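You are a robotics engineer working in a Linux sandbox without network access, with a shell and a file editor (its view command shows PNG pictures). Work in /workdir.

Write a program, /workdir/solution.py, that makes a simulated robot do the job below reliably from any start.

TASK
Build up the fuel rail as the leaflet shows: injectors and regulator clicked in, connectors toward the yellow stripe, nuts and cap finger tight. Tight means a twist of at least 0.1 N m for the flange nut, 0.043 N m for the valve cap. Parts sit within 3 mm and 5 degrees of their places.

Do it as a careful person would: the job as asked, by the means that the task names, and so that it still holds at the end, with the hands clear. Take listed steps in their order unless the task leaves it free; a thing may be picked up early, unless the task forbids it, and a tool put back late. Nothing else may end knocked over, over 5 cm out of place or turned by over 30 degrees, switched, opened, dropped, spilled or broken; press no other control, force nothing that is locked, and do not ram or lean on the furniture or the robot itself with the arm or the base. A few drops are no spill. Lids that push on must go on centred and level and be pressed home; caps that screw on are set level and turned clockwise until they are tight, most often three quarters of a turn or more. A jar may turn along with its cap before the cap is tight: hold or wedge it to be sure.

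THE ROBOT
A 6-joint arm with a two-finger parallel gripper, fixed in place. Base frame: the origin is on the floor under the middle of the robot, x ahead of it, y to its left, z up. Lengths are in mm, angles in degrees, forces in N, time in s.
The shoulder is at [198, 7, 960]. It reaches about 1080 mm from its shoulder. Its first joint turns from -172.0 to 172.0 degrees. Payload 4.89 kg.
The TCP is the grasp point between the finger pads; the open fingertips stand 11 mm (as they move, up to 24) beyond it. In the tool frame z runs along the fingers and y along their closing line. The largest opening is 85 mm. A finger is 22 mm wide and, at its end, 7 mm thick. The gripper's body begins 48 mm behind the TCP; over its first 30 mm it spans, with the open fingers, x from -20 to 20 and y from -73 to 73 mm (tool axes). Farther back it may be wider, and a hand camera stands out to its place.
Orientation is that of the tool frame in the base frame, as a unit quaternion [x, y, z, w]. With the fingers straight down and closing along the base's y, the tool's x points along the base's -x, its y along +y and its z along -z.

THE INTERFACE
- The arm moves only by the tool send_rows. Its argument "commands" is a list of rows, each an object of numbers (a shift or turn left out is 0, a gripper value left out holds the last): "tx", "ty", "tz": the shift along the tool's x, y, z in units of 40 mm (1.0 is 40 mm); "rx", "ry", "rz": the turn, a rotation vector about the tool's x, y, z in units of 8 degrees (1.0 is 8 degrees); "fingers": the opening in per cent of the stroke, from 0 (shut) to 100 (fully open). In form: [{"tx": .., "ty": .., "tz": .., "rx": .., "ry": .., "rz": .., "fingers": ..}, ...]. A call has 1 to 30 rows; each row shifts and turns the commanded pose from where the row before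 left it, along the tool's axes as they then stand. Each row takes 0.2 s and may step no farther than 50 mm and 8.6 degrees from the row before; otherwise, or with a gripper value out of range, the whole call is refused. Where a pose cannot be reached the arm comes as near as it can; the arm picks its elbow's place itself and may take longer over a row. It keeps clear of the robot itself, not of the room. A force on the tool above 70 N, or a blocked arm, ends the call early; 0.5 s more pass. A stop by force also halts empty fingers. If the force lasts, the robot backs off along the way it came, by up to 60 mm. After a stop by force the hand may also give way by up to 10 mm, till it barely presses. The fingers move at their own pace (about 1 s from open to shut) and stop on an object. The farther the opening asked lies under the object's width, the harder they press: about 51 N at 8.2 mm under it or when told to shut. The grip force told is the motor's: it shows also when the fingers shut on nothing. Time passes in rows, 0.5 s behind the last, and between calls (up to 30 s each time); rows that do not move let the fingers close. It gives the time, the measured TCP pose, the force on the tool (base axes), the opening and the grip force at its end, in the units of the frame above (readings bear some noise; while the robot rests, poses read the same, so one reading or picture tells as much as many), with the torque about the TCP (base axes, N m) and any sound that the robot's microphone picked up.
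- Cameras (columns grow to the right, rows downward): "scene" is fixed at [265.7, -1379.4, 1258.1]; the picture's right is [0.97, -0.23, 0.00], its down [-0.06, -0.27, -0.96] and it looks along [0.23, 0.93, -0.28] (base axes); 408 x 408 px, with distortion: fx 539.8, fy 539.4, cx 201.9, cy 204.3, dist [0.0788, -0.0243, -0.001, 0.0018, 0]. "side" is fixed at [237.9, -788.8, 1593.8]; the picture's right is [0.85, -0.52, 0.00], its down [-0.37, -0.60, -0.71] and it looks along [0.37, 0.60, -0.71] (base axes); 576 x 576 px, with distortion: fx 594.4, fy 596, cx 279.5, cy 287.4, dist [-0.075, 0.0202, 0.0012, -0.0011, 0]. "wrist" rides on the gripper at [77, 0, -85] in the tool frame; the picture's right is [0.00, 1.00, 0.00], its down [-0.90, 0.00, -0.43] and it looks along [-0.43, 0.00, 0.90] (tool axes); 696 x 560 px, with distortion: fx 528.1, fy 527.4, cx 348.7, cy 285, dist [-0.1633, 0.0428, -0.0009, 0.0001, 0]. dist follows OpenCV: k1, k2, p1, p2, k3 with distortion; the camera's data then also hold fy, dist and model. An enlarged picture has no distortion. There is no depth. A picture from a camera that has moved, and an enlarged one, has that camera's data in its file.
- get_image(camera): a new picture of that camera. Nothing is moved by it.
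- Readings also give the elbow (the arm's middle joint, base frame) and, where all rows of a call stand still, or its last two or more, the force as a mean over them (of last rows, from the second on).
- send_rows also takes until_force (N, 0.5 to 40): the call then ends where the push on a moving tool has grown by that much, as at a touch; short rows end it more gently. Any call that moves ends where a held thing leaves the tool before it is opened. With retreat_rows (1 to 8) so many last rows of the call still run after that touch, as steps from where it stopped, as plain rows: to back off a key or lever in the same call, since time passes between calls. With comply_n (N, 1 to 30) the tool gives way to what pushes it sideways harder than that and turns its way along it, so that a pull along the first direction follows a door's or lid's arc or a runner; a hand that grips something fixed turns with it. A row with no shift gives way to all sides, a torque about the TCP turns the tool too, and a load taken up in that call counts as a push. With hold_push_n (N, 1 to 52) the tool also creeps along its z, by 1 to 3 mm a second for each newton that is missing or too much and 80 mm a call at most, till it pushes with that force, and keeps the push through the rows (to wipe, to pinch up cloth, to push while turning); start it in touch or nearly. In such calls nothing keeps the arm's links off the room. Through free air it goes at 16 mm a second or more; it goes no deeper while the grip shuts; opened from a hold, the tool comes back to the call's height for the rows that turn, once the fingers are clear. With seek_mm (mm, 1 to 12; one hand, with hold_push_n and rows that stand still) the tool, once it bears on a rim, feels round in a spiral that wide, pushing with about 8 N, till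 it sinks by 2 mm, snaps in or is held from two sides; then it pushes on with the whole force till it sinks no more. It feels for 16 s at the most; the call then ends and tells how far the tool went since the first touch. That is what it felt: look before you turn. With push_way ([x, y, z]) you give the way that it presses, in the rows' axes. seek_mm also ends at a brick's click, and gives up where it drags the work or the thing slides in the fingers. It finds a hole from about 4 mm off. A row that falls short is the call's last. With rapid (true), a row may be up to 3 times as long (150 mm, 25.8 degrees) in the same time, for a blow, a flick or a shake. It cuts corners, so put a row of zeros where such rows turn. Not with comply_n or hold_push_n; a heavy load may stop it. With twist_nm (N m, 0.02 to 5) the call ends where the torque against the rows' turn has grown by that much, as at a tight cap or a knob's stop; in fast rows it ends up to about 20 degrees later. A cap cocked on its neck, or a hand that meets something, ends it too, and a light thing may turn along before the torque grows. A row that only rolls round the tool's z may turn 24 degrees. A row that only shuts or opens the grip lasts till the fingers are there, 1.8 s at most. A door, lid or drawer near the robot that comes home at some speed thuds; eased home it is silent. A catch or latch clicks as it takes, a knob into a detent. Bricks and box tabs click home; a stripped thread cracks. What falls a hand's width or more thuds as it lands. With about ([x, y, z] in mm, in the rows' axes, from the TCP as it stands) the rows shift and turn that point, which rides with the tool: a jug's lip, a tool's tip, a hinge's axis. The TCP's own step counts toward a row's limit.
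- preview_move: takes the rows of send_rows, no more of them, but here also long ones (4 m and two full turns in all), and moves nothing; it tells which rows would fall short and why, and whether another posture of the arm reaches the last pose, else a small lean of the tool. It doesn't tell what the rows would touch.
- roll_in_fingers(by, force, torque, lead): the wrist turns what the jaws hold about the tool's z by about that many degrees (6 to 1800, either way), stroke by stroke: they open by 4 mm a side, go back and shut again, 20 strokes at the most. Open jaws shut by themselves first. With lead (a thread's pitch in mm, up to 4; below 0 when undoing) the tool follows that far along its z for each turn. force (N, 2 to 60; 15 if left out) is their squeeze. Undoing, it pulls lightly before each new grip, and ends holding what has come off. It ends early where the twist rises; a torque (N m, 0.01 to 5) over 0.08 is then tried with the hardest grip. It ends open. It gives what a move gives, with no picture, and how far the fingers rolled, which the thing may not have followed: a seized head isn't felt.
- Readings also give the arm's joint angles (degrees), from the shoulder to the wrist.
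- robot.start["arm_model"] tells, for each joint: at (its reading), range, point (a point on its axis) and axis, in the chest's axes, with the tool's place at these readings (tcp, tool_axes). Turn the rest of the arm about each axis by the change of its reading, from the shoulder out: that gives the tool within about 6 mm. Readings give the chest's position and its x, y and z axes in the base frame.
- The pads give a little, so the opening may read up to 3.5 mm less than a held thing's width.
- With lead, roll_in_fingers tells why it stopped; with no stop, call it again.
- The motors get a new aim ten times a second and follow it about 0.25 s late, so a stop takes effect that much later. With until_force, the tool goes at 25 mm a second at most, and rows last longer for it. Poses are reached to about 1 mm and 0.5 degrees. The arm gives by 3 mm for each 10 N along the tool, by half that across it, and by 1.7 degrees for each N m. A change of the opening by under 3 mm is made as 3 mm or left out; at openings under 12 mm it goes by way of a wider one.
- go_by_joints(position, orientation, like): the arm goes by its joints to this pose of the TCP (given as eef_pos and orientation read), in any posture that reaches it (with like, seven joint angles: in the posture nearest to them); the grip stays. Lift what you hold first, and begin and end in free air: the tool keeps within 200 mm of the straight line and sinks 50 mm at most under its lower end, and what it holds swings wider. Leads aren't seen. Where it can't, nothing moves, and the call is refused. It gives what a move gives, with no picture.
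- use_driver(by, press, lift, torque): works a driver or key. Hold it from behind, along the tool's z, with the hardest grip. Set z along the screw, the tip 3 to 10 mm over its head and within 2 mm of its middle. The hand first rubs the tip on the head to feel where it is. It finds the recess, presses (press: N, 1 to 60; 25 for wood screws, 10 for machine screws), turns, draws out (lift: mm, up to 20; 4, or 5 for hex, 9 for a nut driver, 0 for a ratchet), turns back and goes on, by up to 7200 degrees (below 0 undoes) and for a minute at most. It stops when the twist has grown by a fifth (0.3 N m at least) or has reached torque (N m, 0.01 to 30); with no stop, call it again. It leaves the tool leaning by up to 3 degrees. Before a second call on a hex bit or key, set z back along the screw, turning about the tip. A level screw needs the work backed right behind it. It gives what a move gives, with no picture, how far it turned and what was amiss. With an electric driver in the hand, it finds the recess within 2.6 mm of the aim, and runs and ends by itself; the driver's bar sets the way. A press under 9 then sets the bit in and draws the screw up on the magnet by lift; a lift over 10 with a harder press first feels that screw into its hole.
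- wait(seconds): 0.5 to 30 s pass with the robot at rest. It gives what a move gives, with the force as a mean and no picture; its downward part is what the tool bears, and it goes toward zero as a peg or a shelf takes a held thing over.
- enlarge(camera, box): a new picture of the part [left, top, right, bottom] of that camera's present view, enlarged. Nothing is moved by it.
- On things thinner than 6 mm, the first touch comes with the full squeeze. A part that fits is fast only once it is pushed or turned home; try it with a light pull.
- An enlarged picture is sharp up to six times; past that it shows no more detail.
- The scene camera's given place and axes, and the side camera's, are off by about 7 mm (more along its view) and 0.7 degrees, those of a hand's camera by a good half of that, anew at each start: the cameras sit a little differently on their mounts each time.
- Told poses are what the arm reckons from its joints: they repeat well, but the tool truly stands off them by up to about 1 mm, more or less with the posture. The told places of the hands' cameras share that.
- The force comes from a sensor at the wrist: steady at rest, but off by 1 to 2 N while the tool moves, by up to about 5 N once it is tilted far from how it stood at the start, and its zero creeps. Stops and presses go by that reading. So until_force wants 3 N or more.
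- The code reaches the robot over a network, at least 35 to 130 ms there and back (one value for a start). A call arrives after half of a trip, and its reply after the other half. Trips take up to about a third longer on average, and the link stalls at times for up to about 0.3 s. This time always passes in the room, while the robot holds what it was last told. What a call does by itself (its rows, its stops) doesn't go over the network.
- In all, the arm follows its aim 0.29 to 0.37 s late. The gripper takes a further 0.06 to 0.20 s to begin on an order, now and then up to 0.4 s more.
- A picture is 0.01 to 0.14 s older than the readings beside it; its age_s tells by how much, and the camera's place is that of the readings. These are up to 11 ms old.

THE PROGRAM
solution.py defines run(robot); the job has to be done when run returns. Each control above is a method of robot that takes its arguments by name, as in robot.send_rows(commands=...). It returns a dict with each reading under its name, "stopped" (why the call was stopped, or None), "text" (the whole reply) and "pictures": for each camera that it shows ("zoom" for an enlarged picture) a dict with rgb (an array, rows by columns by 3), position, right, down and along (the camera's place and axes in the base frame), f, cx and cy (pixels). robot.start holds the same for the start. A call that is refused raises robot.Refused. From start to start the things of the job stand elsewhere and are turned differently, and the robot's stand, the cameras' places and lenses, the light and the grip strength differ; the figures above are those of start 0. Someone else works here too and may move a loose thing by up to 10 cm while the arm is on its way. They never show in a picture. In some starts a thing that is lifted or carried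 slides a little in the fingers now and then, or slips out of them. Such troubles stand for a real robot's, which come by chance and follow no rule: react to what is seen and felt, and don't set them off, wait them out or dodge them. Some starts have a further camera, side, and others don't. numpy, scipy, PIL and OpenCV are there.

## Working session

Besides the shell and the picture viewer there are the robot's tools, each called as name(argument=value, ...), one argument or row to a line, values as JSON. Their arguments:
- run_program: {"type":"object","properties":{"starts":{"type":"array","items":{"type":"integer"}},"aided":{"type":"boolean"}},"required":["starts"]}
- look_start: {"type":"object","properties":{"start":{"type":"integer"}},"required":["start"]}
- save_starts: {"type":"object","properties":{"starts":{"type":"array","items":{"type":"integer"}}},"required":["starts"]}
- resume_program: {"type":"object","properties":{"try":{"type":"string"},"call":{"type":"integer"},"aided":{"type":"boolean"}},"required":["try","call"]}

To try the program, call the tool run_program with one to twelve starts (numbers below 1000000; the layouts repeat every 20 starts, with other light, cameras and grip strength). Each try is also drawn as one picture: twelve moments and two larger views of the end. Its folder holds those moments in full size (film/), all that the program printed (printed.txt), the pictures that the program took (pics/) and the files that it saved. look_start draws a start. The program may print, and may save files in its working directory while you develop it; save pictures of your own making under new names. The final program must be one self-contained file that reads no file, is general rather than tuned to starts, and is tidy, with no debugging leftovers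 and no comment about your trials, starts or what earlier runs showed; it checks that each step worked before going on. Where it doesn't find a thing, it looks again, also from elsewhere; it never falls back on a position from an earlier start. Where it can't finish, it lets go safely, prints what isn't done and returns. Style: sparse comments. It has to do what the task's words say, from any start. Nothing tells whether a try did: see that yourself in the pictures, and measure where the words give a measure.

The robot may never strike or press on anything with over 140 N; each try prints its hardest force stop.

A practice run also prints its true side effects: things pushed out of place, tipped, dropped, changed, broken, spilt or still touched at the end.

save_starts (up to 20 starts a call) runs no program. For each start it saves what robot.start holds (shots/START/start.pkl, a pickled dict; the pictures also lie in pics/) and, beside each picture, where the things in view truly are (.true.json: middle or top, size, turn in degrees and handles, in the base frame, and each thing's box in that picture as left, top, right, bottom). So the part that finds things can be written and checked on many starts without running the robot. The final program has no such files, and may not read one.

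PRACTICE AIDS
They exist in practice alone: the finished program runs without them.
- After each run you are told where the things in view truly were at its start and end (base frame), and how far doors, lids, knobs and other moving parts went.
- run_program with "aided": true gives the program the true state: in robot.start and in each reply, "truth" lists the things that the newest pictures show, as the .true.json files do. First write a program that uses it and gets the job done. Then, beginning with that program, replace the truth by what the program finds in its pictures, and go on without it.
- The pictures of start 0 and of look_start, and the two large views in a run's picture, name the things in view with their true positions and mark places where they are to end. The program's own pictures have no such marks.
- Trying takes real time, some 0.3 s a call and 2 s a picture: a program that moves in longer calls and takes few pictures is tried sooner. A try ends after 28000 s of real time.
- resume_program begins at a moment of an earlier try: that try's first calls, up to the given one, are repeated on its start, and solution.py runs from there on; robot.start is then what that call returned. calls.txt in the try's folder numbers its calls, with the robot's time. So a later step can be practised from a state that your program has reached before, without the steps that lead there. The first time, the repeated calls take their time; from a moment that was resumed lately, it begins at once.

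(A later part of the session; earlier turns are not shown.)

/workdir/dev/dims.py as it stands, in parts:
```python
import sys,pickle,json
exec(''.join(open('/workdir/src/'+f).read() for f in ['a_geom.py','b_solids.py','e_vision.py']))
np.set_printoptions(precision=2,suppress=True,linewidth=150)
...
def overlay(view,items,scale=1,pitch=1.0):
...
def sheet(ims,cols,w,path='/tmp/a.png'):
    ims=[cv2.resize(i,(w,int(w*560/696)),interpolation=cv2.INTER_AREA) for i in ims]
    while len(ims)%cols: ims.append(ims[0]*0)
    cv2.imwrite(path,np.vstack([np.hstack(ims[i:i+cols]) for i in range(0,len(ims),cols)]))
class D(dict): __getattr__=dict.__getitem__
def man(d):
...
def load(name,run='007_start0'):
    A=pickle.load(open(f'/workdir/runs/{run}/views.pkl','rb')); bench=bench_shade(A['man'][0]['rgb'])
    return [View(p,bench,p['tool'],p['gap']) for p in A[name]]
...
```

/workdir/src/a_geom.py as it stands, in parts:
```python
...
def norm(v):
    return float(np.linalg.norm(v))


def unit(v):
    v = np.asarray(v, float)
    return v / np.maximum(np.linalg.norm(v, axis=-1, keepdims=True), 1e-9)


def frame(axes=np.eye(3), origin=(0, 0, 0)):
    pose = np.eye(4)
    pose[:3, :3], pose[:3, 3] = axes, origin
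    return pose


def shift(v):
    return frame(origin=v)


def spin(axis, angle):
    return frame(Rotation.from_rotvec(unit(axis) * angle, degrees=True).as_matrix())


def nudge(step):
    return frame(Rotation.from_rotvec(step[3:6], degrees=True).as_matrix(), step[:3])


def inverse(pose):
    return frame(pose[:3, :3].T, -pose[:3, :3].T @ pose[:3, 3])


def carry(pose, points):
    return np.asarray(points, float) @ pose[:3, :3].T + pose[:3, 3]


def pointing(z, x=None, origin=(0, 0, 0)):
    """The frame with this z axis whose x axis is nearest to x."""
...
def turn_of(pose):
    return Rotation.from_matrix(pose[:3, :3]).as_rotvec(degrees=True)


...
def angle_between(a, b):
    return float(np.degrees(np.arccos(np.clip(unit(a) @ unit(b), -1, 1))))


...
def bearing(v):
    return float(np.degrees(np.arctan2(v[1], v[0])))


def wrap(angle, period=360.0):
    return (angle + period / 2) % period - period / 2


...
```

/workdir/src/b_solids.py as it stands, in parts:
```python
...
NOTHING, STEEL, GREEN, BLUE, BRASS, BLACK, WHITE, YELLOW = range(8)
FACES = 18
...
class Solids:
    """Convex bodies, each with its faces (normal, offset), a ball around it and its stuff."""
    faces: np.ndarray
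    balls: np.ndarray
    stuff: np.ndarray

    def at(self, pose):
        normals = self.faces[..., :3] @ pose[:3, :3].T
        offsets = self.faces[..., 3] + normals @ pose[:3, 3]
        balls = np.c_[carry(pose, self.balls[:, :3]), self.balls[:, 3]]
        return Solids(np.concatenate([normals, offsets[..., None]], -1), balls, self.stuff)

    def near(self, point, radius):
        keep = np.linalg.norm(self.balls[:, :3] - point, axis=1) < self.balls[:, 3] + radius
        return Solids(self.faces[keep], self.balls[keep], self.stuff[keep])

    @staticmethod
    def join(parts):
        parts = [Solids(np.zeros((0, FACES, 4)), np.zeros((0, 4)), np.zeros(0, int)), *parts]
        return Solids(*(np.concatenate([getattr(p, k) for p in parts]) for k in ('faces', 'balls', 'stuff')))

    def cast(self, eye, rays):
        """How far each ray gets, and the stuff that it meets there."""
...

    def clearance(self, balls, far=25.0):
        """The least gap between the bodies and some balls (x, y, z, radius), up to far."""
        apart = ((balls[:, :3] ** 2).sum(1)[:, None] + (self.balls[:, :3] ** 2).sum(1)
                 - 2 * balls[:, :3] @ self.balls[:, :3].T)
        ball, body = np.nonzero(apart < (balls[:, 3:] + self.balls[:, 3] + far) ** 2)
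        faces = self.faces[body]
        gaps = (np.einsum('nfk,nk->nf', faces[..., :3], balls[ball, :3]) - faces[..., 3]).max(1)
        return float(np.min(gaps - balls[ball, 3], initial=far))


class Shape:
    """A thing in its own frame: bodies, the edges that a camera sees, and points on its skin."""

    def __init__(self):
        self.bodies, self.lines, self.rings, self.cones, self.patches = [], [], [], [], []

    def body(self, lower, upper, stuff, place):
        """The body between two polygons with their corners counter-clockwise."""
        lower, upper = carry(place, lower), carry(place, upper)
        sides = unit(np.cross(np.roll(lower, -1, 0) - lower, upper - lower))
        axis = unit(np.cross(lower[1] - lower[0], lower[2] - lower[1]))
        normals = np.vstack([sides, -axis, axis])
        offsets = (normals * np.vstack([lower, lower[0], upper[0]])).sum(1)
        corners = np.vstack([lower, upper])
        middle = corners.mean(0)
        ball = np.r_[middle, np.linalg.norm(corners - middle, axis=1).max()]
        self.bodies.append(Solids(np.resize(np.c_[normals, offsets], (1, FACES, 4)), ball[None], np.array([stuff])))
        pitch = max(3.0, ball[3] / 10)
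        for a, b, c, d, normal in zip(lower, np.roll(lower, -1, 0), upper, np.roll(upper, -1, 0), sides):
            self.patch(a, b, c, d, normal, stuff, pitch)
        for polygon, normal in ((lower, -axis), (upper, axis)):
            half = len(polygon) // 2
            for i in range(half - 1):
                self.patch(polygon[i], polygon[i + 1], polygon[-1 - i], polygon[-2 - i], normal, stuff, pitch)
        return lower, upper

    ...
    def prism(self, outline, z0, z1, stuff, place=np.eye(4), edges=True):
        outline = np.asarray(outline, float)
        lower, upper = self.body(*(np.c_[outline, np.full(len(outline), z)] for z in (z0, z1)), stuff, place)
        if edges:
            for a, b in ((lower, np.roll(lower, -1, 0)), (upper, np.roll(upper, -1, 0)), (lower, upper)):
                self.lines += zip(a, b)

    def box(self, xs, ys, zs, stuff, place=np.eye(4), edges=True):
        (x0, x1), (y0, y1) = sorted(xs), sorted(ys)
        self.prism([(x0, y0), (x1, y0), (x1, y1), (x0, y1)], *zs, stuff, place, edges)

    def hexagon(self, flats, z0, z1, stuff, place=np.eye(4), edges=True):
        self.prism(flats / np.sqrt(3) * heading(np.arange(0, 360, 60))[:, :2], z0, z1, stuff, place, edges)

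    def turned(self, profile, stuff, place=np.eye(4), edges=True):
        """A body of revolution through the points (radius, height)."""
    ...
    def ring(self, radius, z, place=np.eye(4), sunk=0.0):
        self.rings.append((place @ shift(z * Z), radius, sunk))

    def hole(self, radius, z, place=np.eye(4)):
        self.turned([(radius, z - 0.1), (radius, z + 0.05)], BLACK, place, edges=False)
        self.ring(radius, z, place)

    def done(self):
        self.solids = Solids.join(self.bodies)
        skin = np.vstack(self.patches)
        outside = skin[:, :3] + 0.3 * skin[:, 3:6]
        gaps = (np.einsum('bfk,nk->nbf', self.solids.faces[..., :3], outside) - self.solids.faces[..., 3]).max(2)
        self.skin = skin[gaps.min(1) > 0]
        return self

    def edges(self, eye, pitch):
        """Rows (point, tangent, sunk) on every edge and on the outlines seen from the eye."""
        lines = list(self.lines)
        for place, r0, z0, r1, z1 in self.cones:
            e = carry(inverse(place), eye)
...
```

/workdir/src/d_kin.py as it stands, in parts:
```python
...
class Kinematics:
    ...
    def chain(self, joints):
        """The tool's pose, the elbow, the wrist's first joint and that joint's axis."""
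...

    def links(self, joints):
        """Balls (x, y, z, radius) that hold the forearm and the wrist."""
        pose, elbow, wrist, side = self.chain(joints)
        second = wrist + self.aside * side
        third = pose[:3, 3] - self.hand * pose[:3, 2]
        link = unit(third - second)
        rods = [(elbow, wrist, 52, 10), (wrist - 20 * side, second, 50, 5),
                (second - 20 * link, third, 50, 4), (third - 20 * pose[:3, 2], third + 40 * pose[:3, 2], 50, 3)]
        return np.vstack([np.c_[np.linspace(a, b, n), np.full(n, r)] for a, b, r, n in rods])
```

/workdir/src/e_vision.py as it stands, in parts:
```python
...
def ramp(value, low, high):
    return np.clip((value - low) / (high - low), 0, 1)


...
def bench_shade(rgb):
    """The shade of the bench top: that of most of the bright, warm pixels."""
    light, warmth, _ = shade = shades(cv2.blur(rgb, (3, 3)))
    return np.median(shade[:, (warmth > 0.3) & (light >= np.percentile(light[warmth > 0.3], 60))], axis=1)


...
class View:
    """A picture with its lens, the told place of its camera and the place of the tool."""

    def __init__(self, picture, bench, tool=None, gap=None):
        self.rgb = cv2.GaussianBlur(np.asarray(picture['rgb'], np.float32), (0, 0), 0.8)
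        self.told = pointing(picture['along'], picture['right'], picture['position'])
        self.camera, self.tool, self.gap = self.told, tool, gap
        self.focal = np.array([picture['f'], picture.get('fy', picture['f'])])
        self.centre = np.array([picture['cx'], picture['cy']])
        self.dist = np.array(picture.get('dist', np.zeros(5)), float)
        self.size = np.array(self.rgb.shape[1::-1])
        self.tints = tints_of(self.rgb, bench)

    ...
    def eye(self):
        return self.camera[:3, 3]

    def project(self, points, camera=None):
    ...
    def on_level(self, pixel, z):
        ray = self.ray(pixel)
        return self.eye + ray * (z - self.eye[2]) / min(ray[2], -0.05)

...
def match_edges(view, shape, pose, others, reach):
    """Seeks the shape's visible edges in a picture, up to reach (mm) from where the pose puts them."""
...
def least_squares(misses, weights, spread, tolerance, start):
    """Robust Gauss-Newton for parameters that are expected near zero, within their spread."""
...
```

View /tmp/a.png

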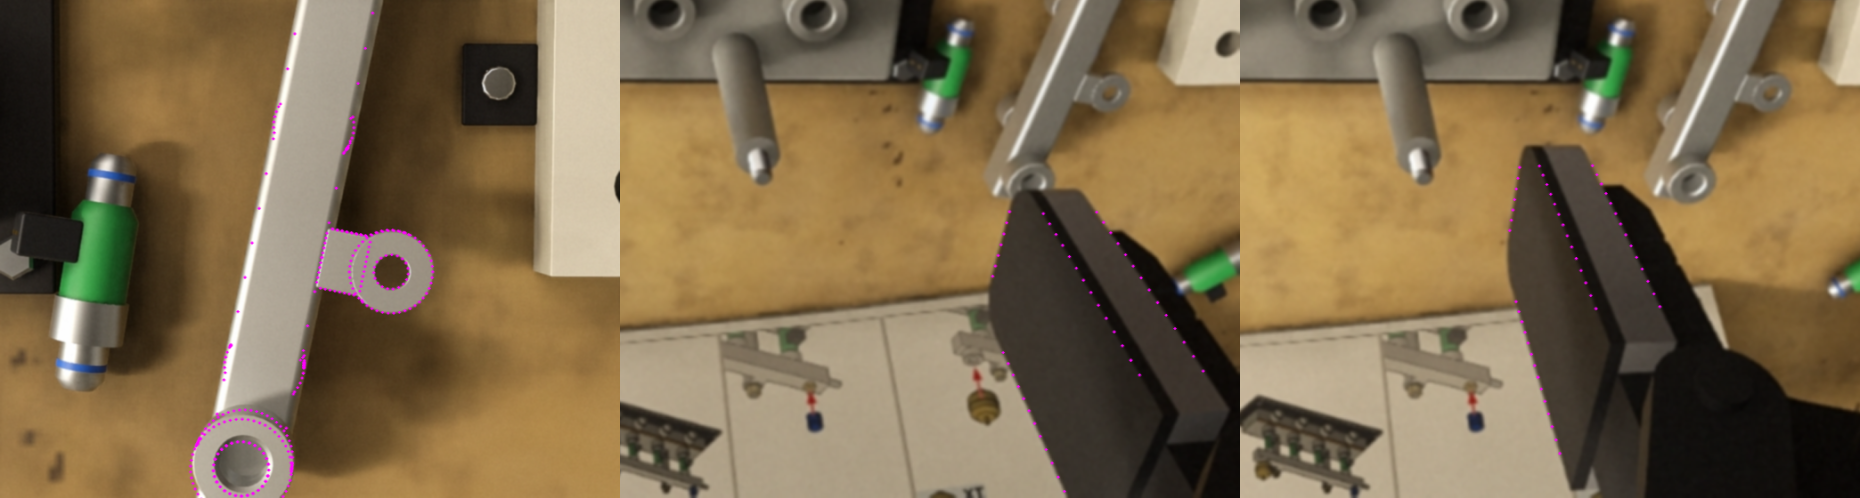

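```bash
cd /workdir
python3 - <<'EOF'
s=open('src/b_solids.py').read()
s=s.replace('''    """Convex bodies, each with its faces (normal, offset), a ball around it and its stuff."""
    faces: np.ndarray
    balls: np.ndarray
''','''    """Convex bodies, each with its faces (normal, offset), corners, a ball around it and its stuff."""
    faces: np.ndarray
    corners: np.ndarray
    balls: np.ndarray
''')
s=s.replace("return Solids(np.concatenate([normals, offsets[..., None]], -1), balls, self.stuff)","return Solids(np.concatenate([normals, offsets[..., None]], -1), carry(pose, self.corners), balls, self.stuff)")
s=s.replace('''    def near(self, point, radius):
        keep = np.linalg.norm(self.balls[:, :3] - point, axis=1) < self.balls[:, 3] + radius
        return Solids(self.faces[keep], self.balls[keep], self.stuff[keep])
''','''    def only(self, keep):
        return Solids(self.faces[keep], self.corners[keep], self.balls[keep], self.stuff[keep])

    def near(self, point, radius):
        return self.only((self.faces[..., :3] @ point - self.faces[..., 3]).max(1) < radius)
''')
s=s.replace('''        parts = [Solids(np.zeros((0, FACES, 4)), np.zeros((0, 4)), np.zeros(0, int)), *parts]
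        return Solids(*(np.concatenate([getattr(p, k) for p in parts]) for k in ('faces', 'balls', 'stuff')))
''','''        empty = np.zeros((0, FACES, 4)), np.zeros((0, 2 * FACES, 3)), np.zeros((0, 4)), np.zeros(0, int)
        return Solids(*map(np.concatenate, zip(empty, *((p.faces, p.corners, p.balls, p.stuff) for p in parts))))
''')
s=s.replace('''        self.bodies.append(Solids(np.resize(np.c_[normals, offsets], (1, FACES, 4)), ball[None], np.array([stuff])))
        pitch = max(3.0, ball[3] / 10)
''','''        faces, corners = np.resize(np.c_[normals, offsets], (1, FACES, 4)), np.resize(corners, (1, 2 * FACES, 3))
        self.bodies.append(Solids(faces, corners, ball[None], np.array([stuff])))
        pitch = max(self.grain, ball[3] / 12)
''')
s=s.replace('''    def __init__(self):
        self.bodies,''','''    def __init__(self, grain=3.0):
        self.grain = grain
        self.bodies,''')
s=s.replace('''        self.skin = skin[gaps.min(1) > 0]
''','''        self.skin = skin[gaps.min(1) > 0]
        corners = self.solids.corners.reshape(-1, 3)
        self.middle = (corners.min(0) + corners.max(0)) / 2
        self.radius = np.linalg.norm(corners - self.middle, axis=1).max()
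        points = np.vstack([corners, self.skin[:, :3]])
        self.points = points[np.unique(np.round(points / self.grain), axis=0, return_index=True)[1]]
''')
s=s.replace('''    def clearance(self, balls, far=25.0):
        """The least gap between the bodies and some balls (x, y, z, radius), up to far."""
        apart = ((balls[:, :3] ** 2).sum(1)[:, None] + (self.balls[:, :3] ** 2).sum(1)
                 - 2 * balls[:, :3] @ self.balls[:, :3].T)
        ball, body = np.nonzero(apart < (balls[:, 3:] + self.balls[:, 3] + far) ** 2)
        faces = self.faces[body]
        gaps = (np.einsum('nfk,nk->nf', faces[..., :3], balls[ball, :3]) - faces[..., 3]).max(1)
        return float(np.min(gaps - balls[ball, 3], initial=far))
''','''    def clearance(self, points, radius=0.0, far=15.0):
        """The least gap between the bodies and balls around some points, up to far."""
        low, high = self.corners.min(1) - far - radius, self.corners.max(1) + far + radius
        least = far
        for body in np.flatnonzero(np.all((low < points.max(0)) & (high > points.min(0)), axis=1)):
            close = points[np.all((points > low[body]) & (points < high[body]), axis=1)]
            gaps = (close @ self.faces[body, :, :3].T - self.faces[body, :, 3]).max(1)
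            least = min(least, np.min(gaps, initial=np.inf) - radius)
        return float(least)
''')
open('src/b_solids.py','w').write(s)
s=open('src/d_kin.py').read()
a=s.index("    def links(")
s=s[:a]+'''    def links(self, joints):
        """Points along the middle of the forearm and the wrist."""
        pose, elbow, wrist, side = self.chain(joints)
        second = wrist + self.aside * side
        third = pose[:3, 3] - self.hand * pose[:3, 2]
        rods = [(elbow, wrist, 10), (wrist - 15 * side, second, 5), (second - 15 * unit(third - second), third, 4),
                (third - 15 * pose[:3, 2], third + 40 * pose[:3, 2], 3)]
        return np.vstack([np.linspace(*rod) for rod in rods])


'''
open('src/d_kin.py','w').write(s)
EOF
cat > src/c_parts.py <<'EOF'
# ---------------------------------------------------------------- the things of the job

# The manifold's frame lies on the bench, with x along the bores and -y toward the stripe.
BORES = (-105, -35, 35, 105)
STUDS = ((-70, 28), (70, 28))
BOSS_TOP, POST_TOP, STUD_TOP = 52.0, 125.0, 144.0
# The rail's frame lies under its cups.
EAR_UNDER, EAR_TOP = 29.5, 34.0
PORT_X, PORT_TOP, VALVE_X, VALVE_BASE, VALVE_TOP = 127.0, 46.0, -125.0, 38.0, 44.5
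INJECTOR_STUB, REGULATOR_STUB = 13.2, 10.0
OPEN = 85.2
MOUNT = pointing([-0.4302, 0, 0.9028], Y, [76.3, -1.2, -84.7])


def manifold_shape(fine=True):
    s = Shape(5)
    s.box((-174.7, 174.7), (-61.7, 61.7), (0, 7.7), BLACK)
    s.box((-150, 150), (-23, 45), (7.7, 36), STEEL, edges=False)
    s.box((-148.2, 148.2), (-22.7, -16.5), (36, 36.3), YELLOW)
    for x, y in product((-165, 165), (-52, 52)):
        s.turned([(6.5, 7.7), (6.5, 12)], STEEL, shift([x, y, 0]), edges=False)
    for x in BORES:
        place = shift([x, 0, 0])
        s.turned([(13.9, 36), (13.9, BOSS_TOP)], STEEL, place, fine)
        s.turned([(13.6, 23), (13.6, 43.9)], STEEL, place @ shift(22 * Z) @ spin(X, 90), fine)
        if fine:
            s.ring(8.4, BOSS_TOP, place)
            s.ring(7.2, BOSS_TOP - 1.3, place, sunk=2)
    for x, y in STUDS:
        s.turned([(11, 36), (9, POST_TOP)], STEEL, shift([x, y, 0]), fine)
        s.turned([(3.95, POST_TOP), (3.95, STUD_TOP - 0.8), (3.3, STUD_TOP)], STEEL, shift([x, y, 0]), fine)
    return s.done()


def block_shape(half_x, half_y, height, holes, radius):
    s = Shape(5)
    s.box((-half_x, half_x), (-half_y, half_y), (0, height), WHITE)
    for x, y in holes:
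        s.hole(radius, height, shift([x, y, 0]))
    for way in (-1, 1):
        s.box((way * half_x, way * (half_x + 21.9)), (-11.9, 11.9), (0, 2.7), BLACK)
        s.turned([(4.7, 2.7), (4.7, 6)], STEEL, shift([way * (half_x + 12), 0, 0]), edges=False)
    return s.done()


def leaflet_shape():
    s = Shape(10)
    s.box((-210, 210), (0, 3), (0, 298), STEEL, spin(X, -27.5))
    return s.done()


def injector_shape():
    s = Shape(2)
    s.turned([(5.1, 0), (7.05, 2.5), (7.05, 5.2)], STEEL)
    s.turned([(7.15, 5.2), (7.15, 7.35)], BLUE)
    s.turned([(7.05, 7.35), (7.05, INJECTOR_STUB)], STEEL)
    s.turned([(10.5, INJECTOR_STUB), (10.5, 25.4)], STEEL)
    s.turned([(9.5, 25.4), (9.5, 49.5), (6.5, 53.45)], GREEN)
    s.turned([(6.5, 53.45), (6.5, 60.3)], STEEL)
    s.turned([(6.75, 60.3), (6.75, 62.4)], BLUE)
    s.turned([(6.5, 62.4), (6.5, 64.55), (4, 68)], STEEL)
    s.box((6.5, 23.9), (-6.75, 6.75), (35.3, 46.6), BLACK)
    return s.done()


def rail_shape():
    s = Shape(3)
    for x in (-145, -72.5, 0, 72.5):
        s.box((x, x + 72.5), (-9.6, 9.6), (13.2, 33.8), STEEL, edges=False)
        s.lines += [(np.array([x, y, z]), np.array([x + 72.5, y, z])) for y, z in product((-9.5, 9.5), (13.3, 33.7))]
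    for x, z in product((-144.6, 144.6), (13.3, 33.7)):
        s.lines.append((np.array([x, -9, z]), np.array([x, 9, z])))
    for x in BORES:
        s.turned([(11.4, 0), (11.4, 13.2)], STEEL, shift([x, 0, 0]))
    for x, y in STUDS:
        s.turned([(11, EAR_UNDER), (11, EAR_TOP)], STEEL, shift([x, y, 0]))
        s.ring(4.55, EAR_TOP, shift([x, y, 0]))
        s.box((x - 8, x + 8), (9.6, y - 7), (EAR_UNDER, EAR_TOP), STEEL)
    s.turned([(12.9, 33.8), (12.9, PORT_TOP - 0.3)], STEEL, shift(PORT_X * X))
    s.ring(7.2, PORT_TOP - 0.3, shift(PORT_X * X))
    s.hexagon(12.2, 33.8, VALVE_BASE, BRASS, shift(VALVE_X * X))
    s.turned([(3.75, VALVE_BASE), (3.75, VALVE_TOP - 0.8), (3.3, VALVE_TOP)], BRASS, shift(VALVE_X * X))
    s.turned([(4, 145), (4, 165)], STEEL, shift(23.5 * Z) @ spin(Y, -90))
    return s.done()


def regulator_shape():
    s = Shape(2.5)
    s.turned([(4, 0), (6, 2), (6, REGULATOR_STUB)], STEEL)
    s.turned([(15.9, REGULATOR_STUB), (17.8, 12.5), (17.8, 21.5)], BRASS)
    s.turned([(18.6, 21.5), (18.6, 24.5)], BRASS)
    s.turned([(17.8, 24.5), (17.8, 34), (11.9, 40)], BRASS)
    s.turned([(2.5, 40), (2.5, 50)], BRASS)
    return s.done()


def nut_shape():
    s = Shape(1.5)
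    s.turned([(8.85, 0), (8.85, 1.8)], BRASS)
    s.hexagon(13, 1.8, 10.3, BRASS)
    s.hole(4.3, 10.3)
    s.hole(4.3, 0, spin(X, 180))
    return s.done()


def cap_shape():
    s = Shape(2)
    s.turned([(7.85, 0), (7.85, 15), (6.9, 16)], BLUE)
    s.hole(4, 0, spin(X, 180))
    return s.done()


def fingertip(gap):
    """How far the fingertips stand beyond the TCP at this opening."""
    return np.sqrt(57.5 ** 2 - (gap / 2 - 5.7) ** 2) - 32.5


def pads_shape(gap):
    s = Shape(3)
    tip = fingertip(gap) + 0.45
    for way in (-1, 1):
        inner, outer = way * (gap / 2 + 0.15), way * (gap / 2 + 6.7)
        s.box((-11, 11), (inner, outer), (tip - 37.5, tip), BLACK, edges=False)
        s.lines += [(np.array([x, y, tip - 34]), np.array([x, y, tip - 6])) for x, y in product((-11, 11), (inner, outer))]
        s.lines.append((np.array([-7, inner, tip]), np.array([7, inner, tip])))
    return s.done()


@lru_cache(None)
def hand_shape(gap):
    s = Shape(4)
    g, tip = gap / 2, fingertip(gap)
    for side in (np.eye(4), spin(Z, 180)):
        s.box((-11, 11), (g, g + 7.5), (tip - 37.5, tip), BLACK, side)
        flat = side @ pointing(X, Y)
        s.prism([(g + 5, tip - 5), (g + 5, tip - 45), (g + 30, tip - 45), (g + 13.5, tip - 5)], -7.5, 7.5, BLACK, flat)
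        s.prism([(g + 1, tip - 38), (g + 1, tip - 56), (g + 33, tip - 56), (g + 33, tip - 44), (g + 15, tip - 38)],
                -14, 14, BLACK, flat)
        s.prism([(g + 1, tip - 50), (8, -96), (66, -96), (68 + g / 7, -56 - g / 2), (g + 33, tip - 50)], -20, 20, BLACK, flat)
    s.box((-20, 20), (-25, 25), (-101, -47), BLACK)
    s.grain = 8
    s.turned([(39, -200), (39, -100)], BLACK)
    s.box((-56, -30), (-18, 18), (-123, -82), BLACK)
    s.box((-18, 18), (-18, 18), (-32, 2), BLACK, MOUNT)
    s.box((-10, 10), (18, 60), (-24, -10), BLACK, MOUNT)
    s.grain = 4
    return s.done()


def turns(yaws, tilts=(0,), rolls=(0,)):
    return Rotation.from_euler('ZYZ', list(product(yaws, tilts, rolls)), degrees=True).as_matrix()


def lying(tilt, roll, shape):
    """The pose in which a shape rests on a level top at the origin, tipped and rolled like this."""
    pose = spin(Y, tilt) @ spin(Z, roll) @ shift(-shape.middle)
    return shift(-carry(pose, shape.points)[:, 2].min() * Z) @ pose


@dataclass(eq=False)
class Kind:
    name: str
    shape: Shape
    mark: int           # the stuff by which it is spotted
    anchor: tuple       # the middle of that patch
    area: tuple         # the least and most that is seen of it, in mm2
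    turns: np.ndarray   # how it may be turned
    rests: tuple = ()   # tilts and rolls in which it can be laid on the bench
    period: float = 360  # it looks the same when turned by this about z; 0 if round
    upright: bool = False


SMALL_HOLES, LARGE_HOLES = ((0, 0),), tuple(product((-25, 25), (-30, 30)))
SMALL_TOP, LARGE_TOP = 17.7, 22.0
MANIFOLD = Kind('manifold', manifold_shape(), YELLOW, (0, -19.5, 36), (500, 3500), turns(range(0, 360, 2)), upright=True)
LARGE_BLOCK = Kind('injector block', block_shape(50, 55, LARGE_TOP, LARGE_HOLES, 7.7), WHITE, (0, 0, 22),
                   (6000, 18000), turns(range(0, 180, 5)), upright=True)
SMALL_BLOCK = Kind('regulator block', block_shape(30, 30, SMALL_TOP, SMALL_HOLES, 7), WHITE, (0, 0, 18),
                   (2000, 6000), turns(range(0, 180, 5)), upright=True)
LEAFLET = Kind('leaflet', leaflet_shape(), STEEL, (0, 0, 0), (0, 0), turns([0]), upright=True)
INJECTOR = Kind('injector', injector_shape(), GREEN, (0, 0, 38), (90, 1500),
                turns(range(0, 360, 15), (5, 30, 55, 75, 90, 105, 125, 175), range(0, 360, 30)), ((92, 81), (92, -81)))
RAIL = Kind('rail', rail_shape(), BRASS, (VALVE_X, 0, 39), (25, 260),
            Rotation.from_euler('ZX', list(product(range(0, 360, 3), (0, 90, -60, -150))), degrees=True).as_matrix(),
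            ((0, 0),))
REGULATOR = Kind('regulator', regulator_shape(), BRASS, (0, 0, 25), (450, 1900),
                 turns(range(0, 360, 12), range(0, 181, 12)), ((90, 0),), period=0)
NUT = Kind('flange nut', nut_shape(), BRASS, (0, 0, 5), (70, 420),
           np.vstack([turns(range(0, 60, 10), (0, 180)), turns(range(0, 360, 15), (104,), (30,))]),
           ((0, 0), (104, 30)), period=60)
CAP = Kind('valve cap', cap_shape(), BLUE, (0, 0, 8), (110, 520),
           np.vstack([turns([0], (0, 180)), turns(range(0, 360, 15), (90,))]), ((0, 0), (90, 0)), period=0)
NEEDED = {INJECTOR: 4, RAIL: 1, REGULATOR: 1, NUT: 2, CAP: 1}


@dataclass(eq=False)
class Thing:
    kind: Kind
    pose: np.ndarray
    quality: float = 0.0
    fitted: bool = False

    @property
    def middle(self):
        return carry(self.pose, self.kind.shape.middle)

    @property
    def solids(self):
        return self.kind.shape.solids.at(self.pose)


EOF
cat > src/f_find.py <<'EOF'
def refine(shape, pose, views, others, reaches, spread):
    """Fits a shape to its edges in some pictures; gives the pose and the share of edges that agree."""
    def posed(x):
        return pose @ shift(shape.middle) @ nudge(x) @ shift(-shape.middle)

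    x, spread = np.zeros(6), np.array(spread, float)
    for reach in reaches:
        matches = [match_edges(view, shape, posed(x), others(view), reach) for view in views]
        weights = np.concatenate([m.weights for m in matches])
        if weights.sum() < 5:
            return pose, 0.0
        tolerance = max(reach / 3, 0.12, 0.4 / max(m.scale for m in matches))
        x = least_squares(lambda x: np.concatenate([m.misses(posed(x)) for m in matches]), weights, spread, tolerance, x)
    return posed(x), agreement(matches, posed(x))


def agreement(matches, pose):
    good = sum(m.weights[np.abs(m.misses(pose)) < max(0.3, 0.7 / m.scale)].sum() for m in matches)
    return good / max(sum(m.sought for m in matches), 20)


def outline(view, solids, grow=0.0):
    """The mask of the pixels that the bodies cover, grown by some mm."""
    mask = np.zeros(view.size[::-1], np.uint8)
    for corners, ball in zip(solids.corners, solids.balls):
        corners = np.vstack([corners, (corners + np.roll(corners, 1, 0)) / 2])
        if ((corners - view.eye) @ view.camera[:3, 2]).min() > 10:
            hull = cv2.convexHull(view.project(corners).round().astype(np.int32))
            cv2.fillConvexPoly(mask, hull, 1)
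            cv2.polylines(mask, [hull], True, 1, 1 + int(2 * grow * view.focal[0] / norm(ball[:3] - view.eye)))
    return mask > 0


class Evidence:
    """For each stuff and pixel of a picture, how much it speaks for that stuff; nothing where it is hidden."""

    def __init__(self, view, hidden):
        tints, light = view.tints, -0.9 * view.tints[BLACK]
        dark = ramp(-light, 0.45, 0.85) * (1 - tints[GREEN]) * (1 - tints[BLUE])
        looks = {**tints, BLACK: dark, STEEL: tints[STEEL] * (1 - dark * 0.7), WHITE: tints[STEEL] * ramp(light, 0, 0.2)}
        self.view, self.hidden = view, hidden
        self.maps = np.stack([np.pad((looks[stuff] - 0.4) * ~hidden, 1) for stuff in sorted(looks)])

    def patches(self, kind, level):
        """The middles of the patches of colour that may belong to this kind."""
        view = self.view
        mask = (self.maps[kind.mark, 1:-1, 1:-1] > 0).astype(np.uint8)
        scale = view.focal[0] / norm(view.on_level(view.size / 2, level) - view.eye)
        kernel = cv2.getStructuringElement(cv2.MORPH_ELLIPSE, (int(2 * scale) * 2 + 1,) * 2)
        mask = cv2.morphologyEx(mask, cv2.MORPH_CLOSE, kernel)
        if kind.mark == WHITE:
            mask = cv2.morphologyEx(mask, cv2.MORPH_OPEN, kernel, iterations=4)
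        _, _, stats, middles = cv2.connectedComponentsWithStats(mask)
        for count, pixel in zip(stats[1:, 4], middles[1:]):
            depth = (view.on_level(pixel, level) - view.eye) @ view.camera[:3, 2]
            if kind.area[0] < count * (depth / view.focal[0]) ** 2 < kind.area[1]:
                yield pixel

    def likeness(self, shape, axes, origins):
        """For many poses, how well the colours agree, and how much of the shape is in sight (mm2)."""
        skin = probes(shape)
        points = skin[:, :3] @ axes.transpose(0, 2, 1) + origins[:, None]
        facing = np.maximum(((skin[:, 3:6] @ axes.transpose(0, 2, 1)) * unit(self.view.eye - points)).sum(-1), 0)
        pixels = np.clip(self.view.project(points).round().astype(int) + 1, 0, self.view.size + 1)
        votes = self.maps[skin[:, 6].astype(int), pixels[..., 1], pixels[..., 0]]
        return (votes * facing) @ skin[:, 7], ((votes != 0) * facing) @ skin[:, 7]


@lru_cache(None)
def probes(shape):
    """A few skin points of each stuff, weighted so that small coloured patches count."""
    rows = []
    for stuff in np.unique(shape.skin[:, 6]):
        skin = shape.skin[shape.skin[:, 6] == stuff]
        share = skin[:, 7].sum() / shape.skin[:, 7].sum()
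        count = int(30 + 220 * share)
        picked = np.random.default_rng(0).choice(len(skin), count, p=skin[:, 7] / skin[:, 7].sum())
        rows.append(np.c_[skin[picked, :7], np.full(count, skin[:, 7].sum() / count / share ** 0.3)])
    return np.vstack(rows)


def best_poses(kind, evidence, axes, origins, count, slack):
    """The few distinct poses that agree best with the colours, each improved by a random search."""
    def score(axes, origins):
        return sum(e.likeness(kind.shape, axes, origins)[0] for e in evidence)

    rng, middle, picked = np.random.default_rng(0), kind.shape.middle, []
    for i in np.argsort(-score(axes, origins))[:150]:
        pose = frame(axes[i], origins[i])
        if len(picked) < count and all(apart(kind, pose, other)[1] > 35 for other in picked):
            picked.append(pose)
    for pose in picked:
        for step in (1, 0.6, 0.35, 0.2):
            moves = rng.normal(size=(120, 6)) * step * slack * [1, 1, 0, *[57 / kind.shape.radius] * 3]
            moves[0] = 0
            if kind.upright or len(kind.turns) < 100:
                moves[:, 3:5] = 0
            axes = Rotation.from_rotvec(moves[:, 3:], degrees=True).as_matrix() @ pose[:3, :3]
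            origins = carry(pose, middle) + moves[:, :3] - axes @ middle
            best = np.argmax(score(axes, origins))
            pose = frame(axes[best], origins[best])
        yield pose


def apart(kind, a, b):
    """How far two poses of a kind lie apart, in mm and degrees, its symmetry aside."""
    distance = norm(carry(a, kind.shape.middle) - carry(b, kind.shape.middle))
    roll = abs(wrap(bearing(a[:3, :3].T @ b[:3, 0]), kind.period)) if kind.period else 0
    return distance, max(angle_between(a[:3, 2], b[:3, 2]), roll)


class Scene:
    """What is known of the bench and the things on it."""

    def __init__(self):
        self.level = BENCH
        self.things = []
        self.fences = []

    def first(self, kind):
        return next((thing for thing in self.things if thing.kind is kind), None)

    def loose(self, kind):
        return [thing for thing in self.things if thing.kind is kind and not thing.fitted]

    def solids(self, without=None):
        return Solids.join([thing.solids for thing in self.things if thing is not without])

    def top(self):
        return slab((-3000, 3000), (-3000, 3000), (-100, 0), shift(self.level * Z))

    def obstacles(self, without=None):
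        return Solids.join([self.top(), self.solids(without), *self.fences])

    def screens(self, without=None):
        """For a picture, the bodies that may hide a thing in it."""
        solids = self.solids(without)
        return lambda view: Solids.join([solids, view.hand])

    def evidence(self, view, kind, without=None):
        """The picture without the hand and without the known things that could pass for this kind."""
        solids = [view.hand]
        for thing in self.things:
            if thing is not without:
                own = thing.solids
                alike = np.isin(own.stuff, {BRASS: (BRASS, YELLOW)}.get(kind.mark, kind.mark))
                solids.append(own if thing.kind is LEAFLET or kind is RAIL or kind.upright else own.only(alike))
        return Evidence(view, outline(view, Solids.join(solids), 1.5))

    def on_bench(self, point):
        manifold = self.first(MANIFOLD)
        return manifold is None or np.all(np.abs(carry(inverse(manifold.pose), point)[:2]) < WORK_AREA)

    def guesses(self, kind, view, pixel):
        """The kind in all its turns, resting on what lies behind this pixel."""
        anchors = kind.turns @ np.array(kind.anchor, float)
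        heights = anchors[:, 2] - (kind.turns[:, 2] @ kind.shape.solids.corners.reshape(-1, 3).T).min(1)
        ray = view.ray(pixel)
        floor = self.level
        if not kind.upright and kind is not RAIL:
            under = Solids.join([self.top(), *(t.solids.only(t.solids.balls[:, 2] < self.level + 50)
                                               for t in self.things if t.kind.upright)])
            depth = under.cast(view.eye, ray[None])[0][0]
            floor = max(floor, view.eye[2] + ray[2] * min(depth, 3000) - 12)
        return kind.turns, view.eye + np.outer((floor + heights - view.eye[2]) / ray[2], ray) - anchors

    def settle(self, kind, pose, views, without=None, rough=3.0):
        """The thing at the pose near this one that fits the pictures."""
        reaches = [r for r in (6, 3, 1.5, 0.8) if r <= rough] + [0.5]
        spread = (20, 20, 0.7, 0.01, 0.01, 10) if kind.upright else (6, 6, 6, 12, 12, 12)
        return Thing(kind, *refine(kind.shape, pose, views, self.screens(without), reaches, spread))

    def spot(self, kind, view, without=None, near=None):
        """The things of this kind that a picture shows, besides the known ones."""
        evidence, found = self.evidence(view, kind, without), []
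        for pixel in evidence.patches(kind, self.level + 15):
            point = view.on_level(pixel, self.level + 15)
            if not self.on_bench(point) or (near is not None and norm((point - near)[:2]) > 130 + kind.shape.radius):
                continue
            slack = 12 if kind.upright else 2.5
            poses = best_poses(kind, [evidence], *self.guesses(kind, view, pixel), 2 if kind.upright else 4, slack)
            tries = []
            for pose in poses:
                thing = self.settle(kind, pose, [view], without, 6 if kind.upright else 3)
                votes, seen = evidence.likeness(kind.shape, thing.pose[None, :3, :3], thing.pose[None, :3, 3])
                colour = votes[0] / max(seen[0], 1)
                thing.quality *= ramp(colour, -0.1, 0.25) * min(1, seen[0] / (0.12 * probes(kind.shape)[:, 7].sum()))
                tries.append(thing)
            found.append(max(tries, key=lambda thing: thing.quality))
        return sorted(found, key=lambda thing: -thing.quality)

    def find_leaflet(self, views):
        manifold = self.first(MANIFOLD).pose
        evidence = [self.evidence(view, LEAFLET) for view in views]
        poses = np.array([manifold @ shift([x, y, 0]) @ spin(Z, yaw) for x, y, yaw in
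                          product(range(-300, 301, 30), range(100, 401, 20), range(-30, 31, 10))])
        pose = next(best_poses(LEAFLET, evidence, poses[:, :3, :3], poses[:, :3, 3], 1, 15))
        return self.settle(LEAFLET, pose, views, rough=6)


def slab(xs, ys, zs, place):
    s = Shape(1000)
    s.box(xs, ys, zs, NOTHING, place)
    return s.bodies[0]


def calibrate(views, pose):
    """The manifold's pose and the camera's offset from its told place, from the manifold and the finger pads."""
    outlines, pads, nothing = manifold_shape(fine=False), pads_shape(views[0].gap), Solids.join([])
    x, spread = np.zeros(12), np.array([5, 5, 5, 0.6, 0.6, 0.6, 30, 30, 30, 0.01, 0.01, 10])
    for reach in (12, 8, 5, 3, 2, 1.2, 0.7, 0.5):
        for view in views:
            view.camera = view.told @ nudge(x[:6])
        shape = MANIFOLD.shape if reach < 2.5 else outlines
        matches = [match_edges(view, shape, pose @ nudge(x[6:]), view.hand, reach) for view in views]
        fingers = [match_edges(view, pads, view.tool, nothing, reach) for view in views if reach < 2.5]

        def misses(x):
            offset, manifold = nudge(x[:6]), pose @ nudge(x[6:])
            return np.concatenate([m.misses(manifold, m.view.told @ offset) for m in matches]
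                                  + [m.misses(m.view.tool, m.view.told @ offset) for m in fingers])

        x = least_squares(misses, np.concatenate([m.weights for m in matches + fingers]), spread, max(0.2, reach / 3), x)
    for view in views:
        view.camera = view.told @ nudge(x[:6])
    return Thing(MANIFOLD, pose @ nudge(x[6:]), agreement(matches, pose @ nudge(x[6:]))), nudge(x[:6])


EOF
python3 - <<'EOF'
s=open('/workdir/src/e_vision.py').read()
s=s.replace('''    def __init__(self, picture, bench, tool=None, gap=None):''','''    def __init__(self, picture, bench, offset, tool, gap):''')
s=s.replace('''self.camera, self.tool, self.gap = self.told, tool, gap''','''self.camera, self.tool, self.gap = self.told @ offset, tool, gap
        hand = hand_shape(round(gap)).solids
        self.hand = hand.only(hand.balls[:, 2] > -80).at(tool)''')
open('/workdir/src/e_vision.py','w').write(s)
s=open('/workdir/src/c_parts.py').read()
s=s.replace("OPEN = 85.2\n","BENCH = 740.0           # a first guess at the bench's height, until it is measured\nWORK_AREA = (680, 400)  # how far from the manifold parts are sought\nOPEN = 85.2\n")
open('/workdir/src/c_parts.py','w').write(s)
s=open('/workdir/dev/dims.py').read()
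s=s.replace("for f in ['a_geom.py','b_solids.py','e_vision.py']))","for f in sorted(__import__('os').listdir('/workdir/src')) if f.endswith('.py')))")
s=s[:s.index("class D(dict)")]
open('/workdir/dev/lib.py','w').write(s)
EOF
cat > /tmp/t.py <<'EOF'
import time; t0=time.time()
exec(open('/workdir/dev/lib.py').read())
print('load',time.time()-t0, len(hand_shape(30).points),[len(k.shape.points) for k in NEEDED])
ims=[]
for s in map(int,sys.argv[1:]):
    t0=time.time()
    A=pickle.load(open(f'runs/006_start{s}/views.pkl','rb')); bench=bench_shade(A[0]['rgb'])
    V=[View(p,bench,np.eye(4),p['tool'],OPEN) for p in A]
    sc=Scene(); m=sc.spot(MANIFOLD,V[0]); print(s,'man',[round(t.quality,2) for t in m])
    man,off=calibrate(V,m[0].pose); sc.things.append(man); sc.level=man.pose[2,3]; print('  cal',round(man.quality,2),man.pose[:3,3],off[:3,3],turn_of(off))
    lf=sc.find_leaflet(V); sc.things.append(lf); L=inverse(man.pose)@lf.pose; print('  leaf',round(lf.quality,2),L[:3,3],turn_of(L))
    for kind in (LARGE_BLOCK,SMALL_BLOCK,RAIL,REGULATOR,INJECTOR,NUT,CAP):
        c=sorted([t for v in V for t in sc.spot(kind,v)],key=lambda t:-t.quality); k=[]
        for t in c:
            if all(norm(t.middle-o.middle)>15 for o in k): k.append(t)
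        n=NEEDED.get(kind,1); sc.things+=k[:n]
        print('  ',kind.name,[(round(float(t.quality),2),carry(inverse(man.pose),t.middle).round().astype(int).tolist(),round(angle_between(t.pose[:3,2],Z))) for t in k[:n+2]])
    print('  t',time.time()-t0)
    ims+=[overlay(v,[(t.kind.shape,t.pose) for t in sc.things],pitch=4) for v in V[1:]]
sheet(ims,3,620)
EOF
time python3 /tmp/t.py 2 6
```

```text
load 0.5057373046875 2756 [1078, 2792, 762, 390, 274]
2 man [np.float64(0.71)]
  cal 0.73 [ 560.05 -119.41  739.16] [0.22 0.5  2.15] [-0.14 -0.37  0.19]
  leaf 0.71 [ 17.67 241.62   0.11] [-0.   -0.   11.88]
   injector block [(0.79, [-366, 0, 11], 0)]
   regulator block [(0.92, [270, 50, 9], 0)]
   rail [(0.48, [-281, -164, 22], 3), (0.01, [314, 296, 23], 1), (0.0, [118, -33, 23], 151)]
   regulator [(0.39, [162, 125, 22], 54), (0.19, [-611, 327, 26], 17), (0.0, [604, -173, 23], 37)]
   injector [(0.51, [-274, 94, 13], 89), (0.51, [-241, 7, 14], 91), (0.43, [-94, 85, 11], 105), (0.4, [-364, 138, 16], 78)]
   flange nut [(0.53, [231, -86, 5], 180), (0.43, [251, 218, 5], 2)]
   valve cap [(0.91, [412, 147, 7], 4)]
  t 7.542423248291016
6 man [np.float64(0.61)]
  cal 0.7 [ 610.85 -170.37  740.27] [-2.33 -0.47 -2.19] [ 0.19 -0.29 -0.13]
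  leaf 0.11 [ 92.58 218.13  -0.  ] [ -0.    -0.   -18.78]
   injector block [(0.77, [-365, 1, 11], 0)]
   regulator block [(0.81, [270, 50, 9], 0)]
   rail [(0.69, [-442, -16, 22], 4), (0.08, [4, 243, 23], 2), (0.06, [-4, 230, 19], 59)]
   regulator [(0.37, [157, 75, 23], 32), (0.14, [-612, 298, 26], 12)]
   injector [(0.61, [-179, 15, 14], 105), (0.58, [-195, -66, 16], 100), (0.47, [-364, 70, 15], 75), (0.38, [-79, -73, 16], 69), (0.27, [-347, 74, 21], 51)]
   flange nut [(0.56, [6, -135, 5], 180), (0.47, [350, -13, 5], 3), (0.0, [-210, 11, 5], 180)]
   valve cap [(0.79, [321, -143, 8], 2), (0.15, [-512, 388, 8], 90)]
  t 8.195930004119873
real	0m16.621s
user	0m23.272s
sys	0m0.627s
```

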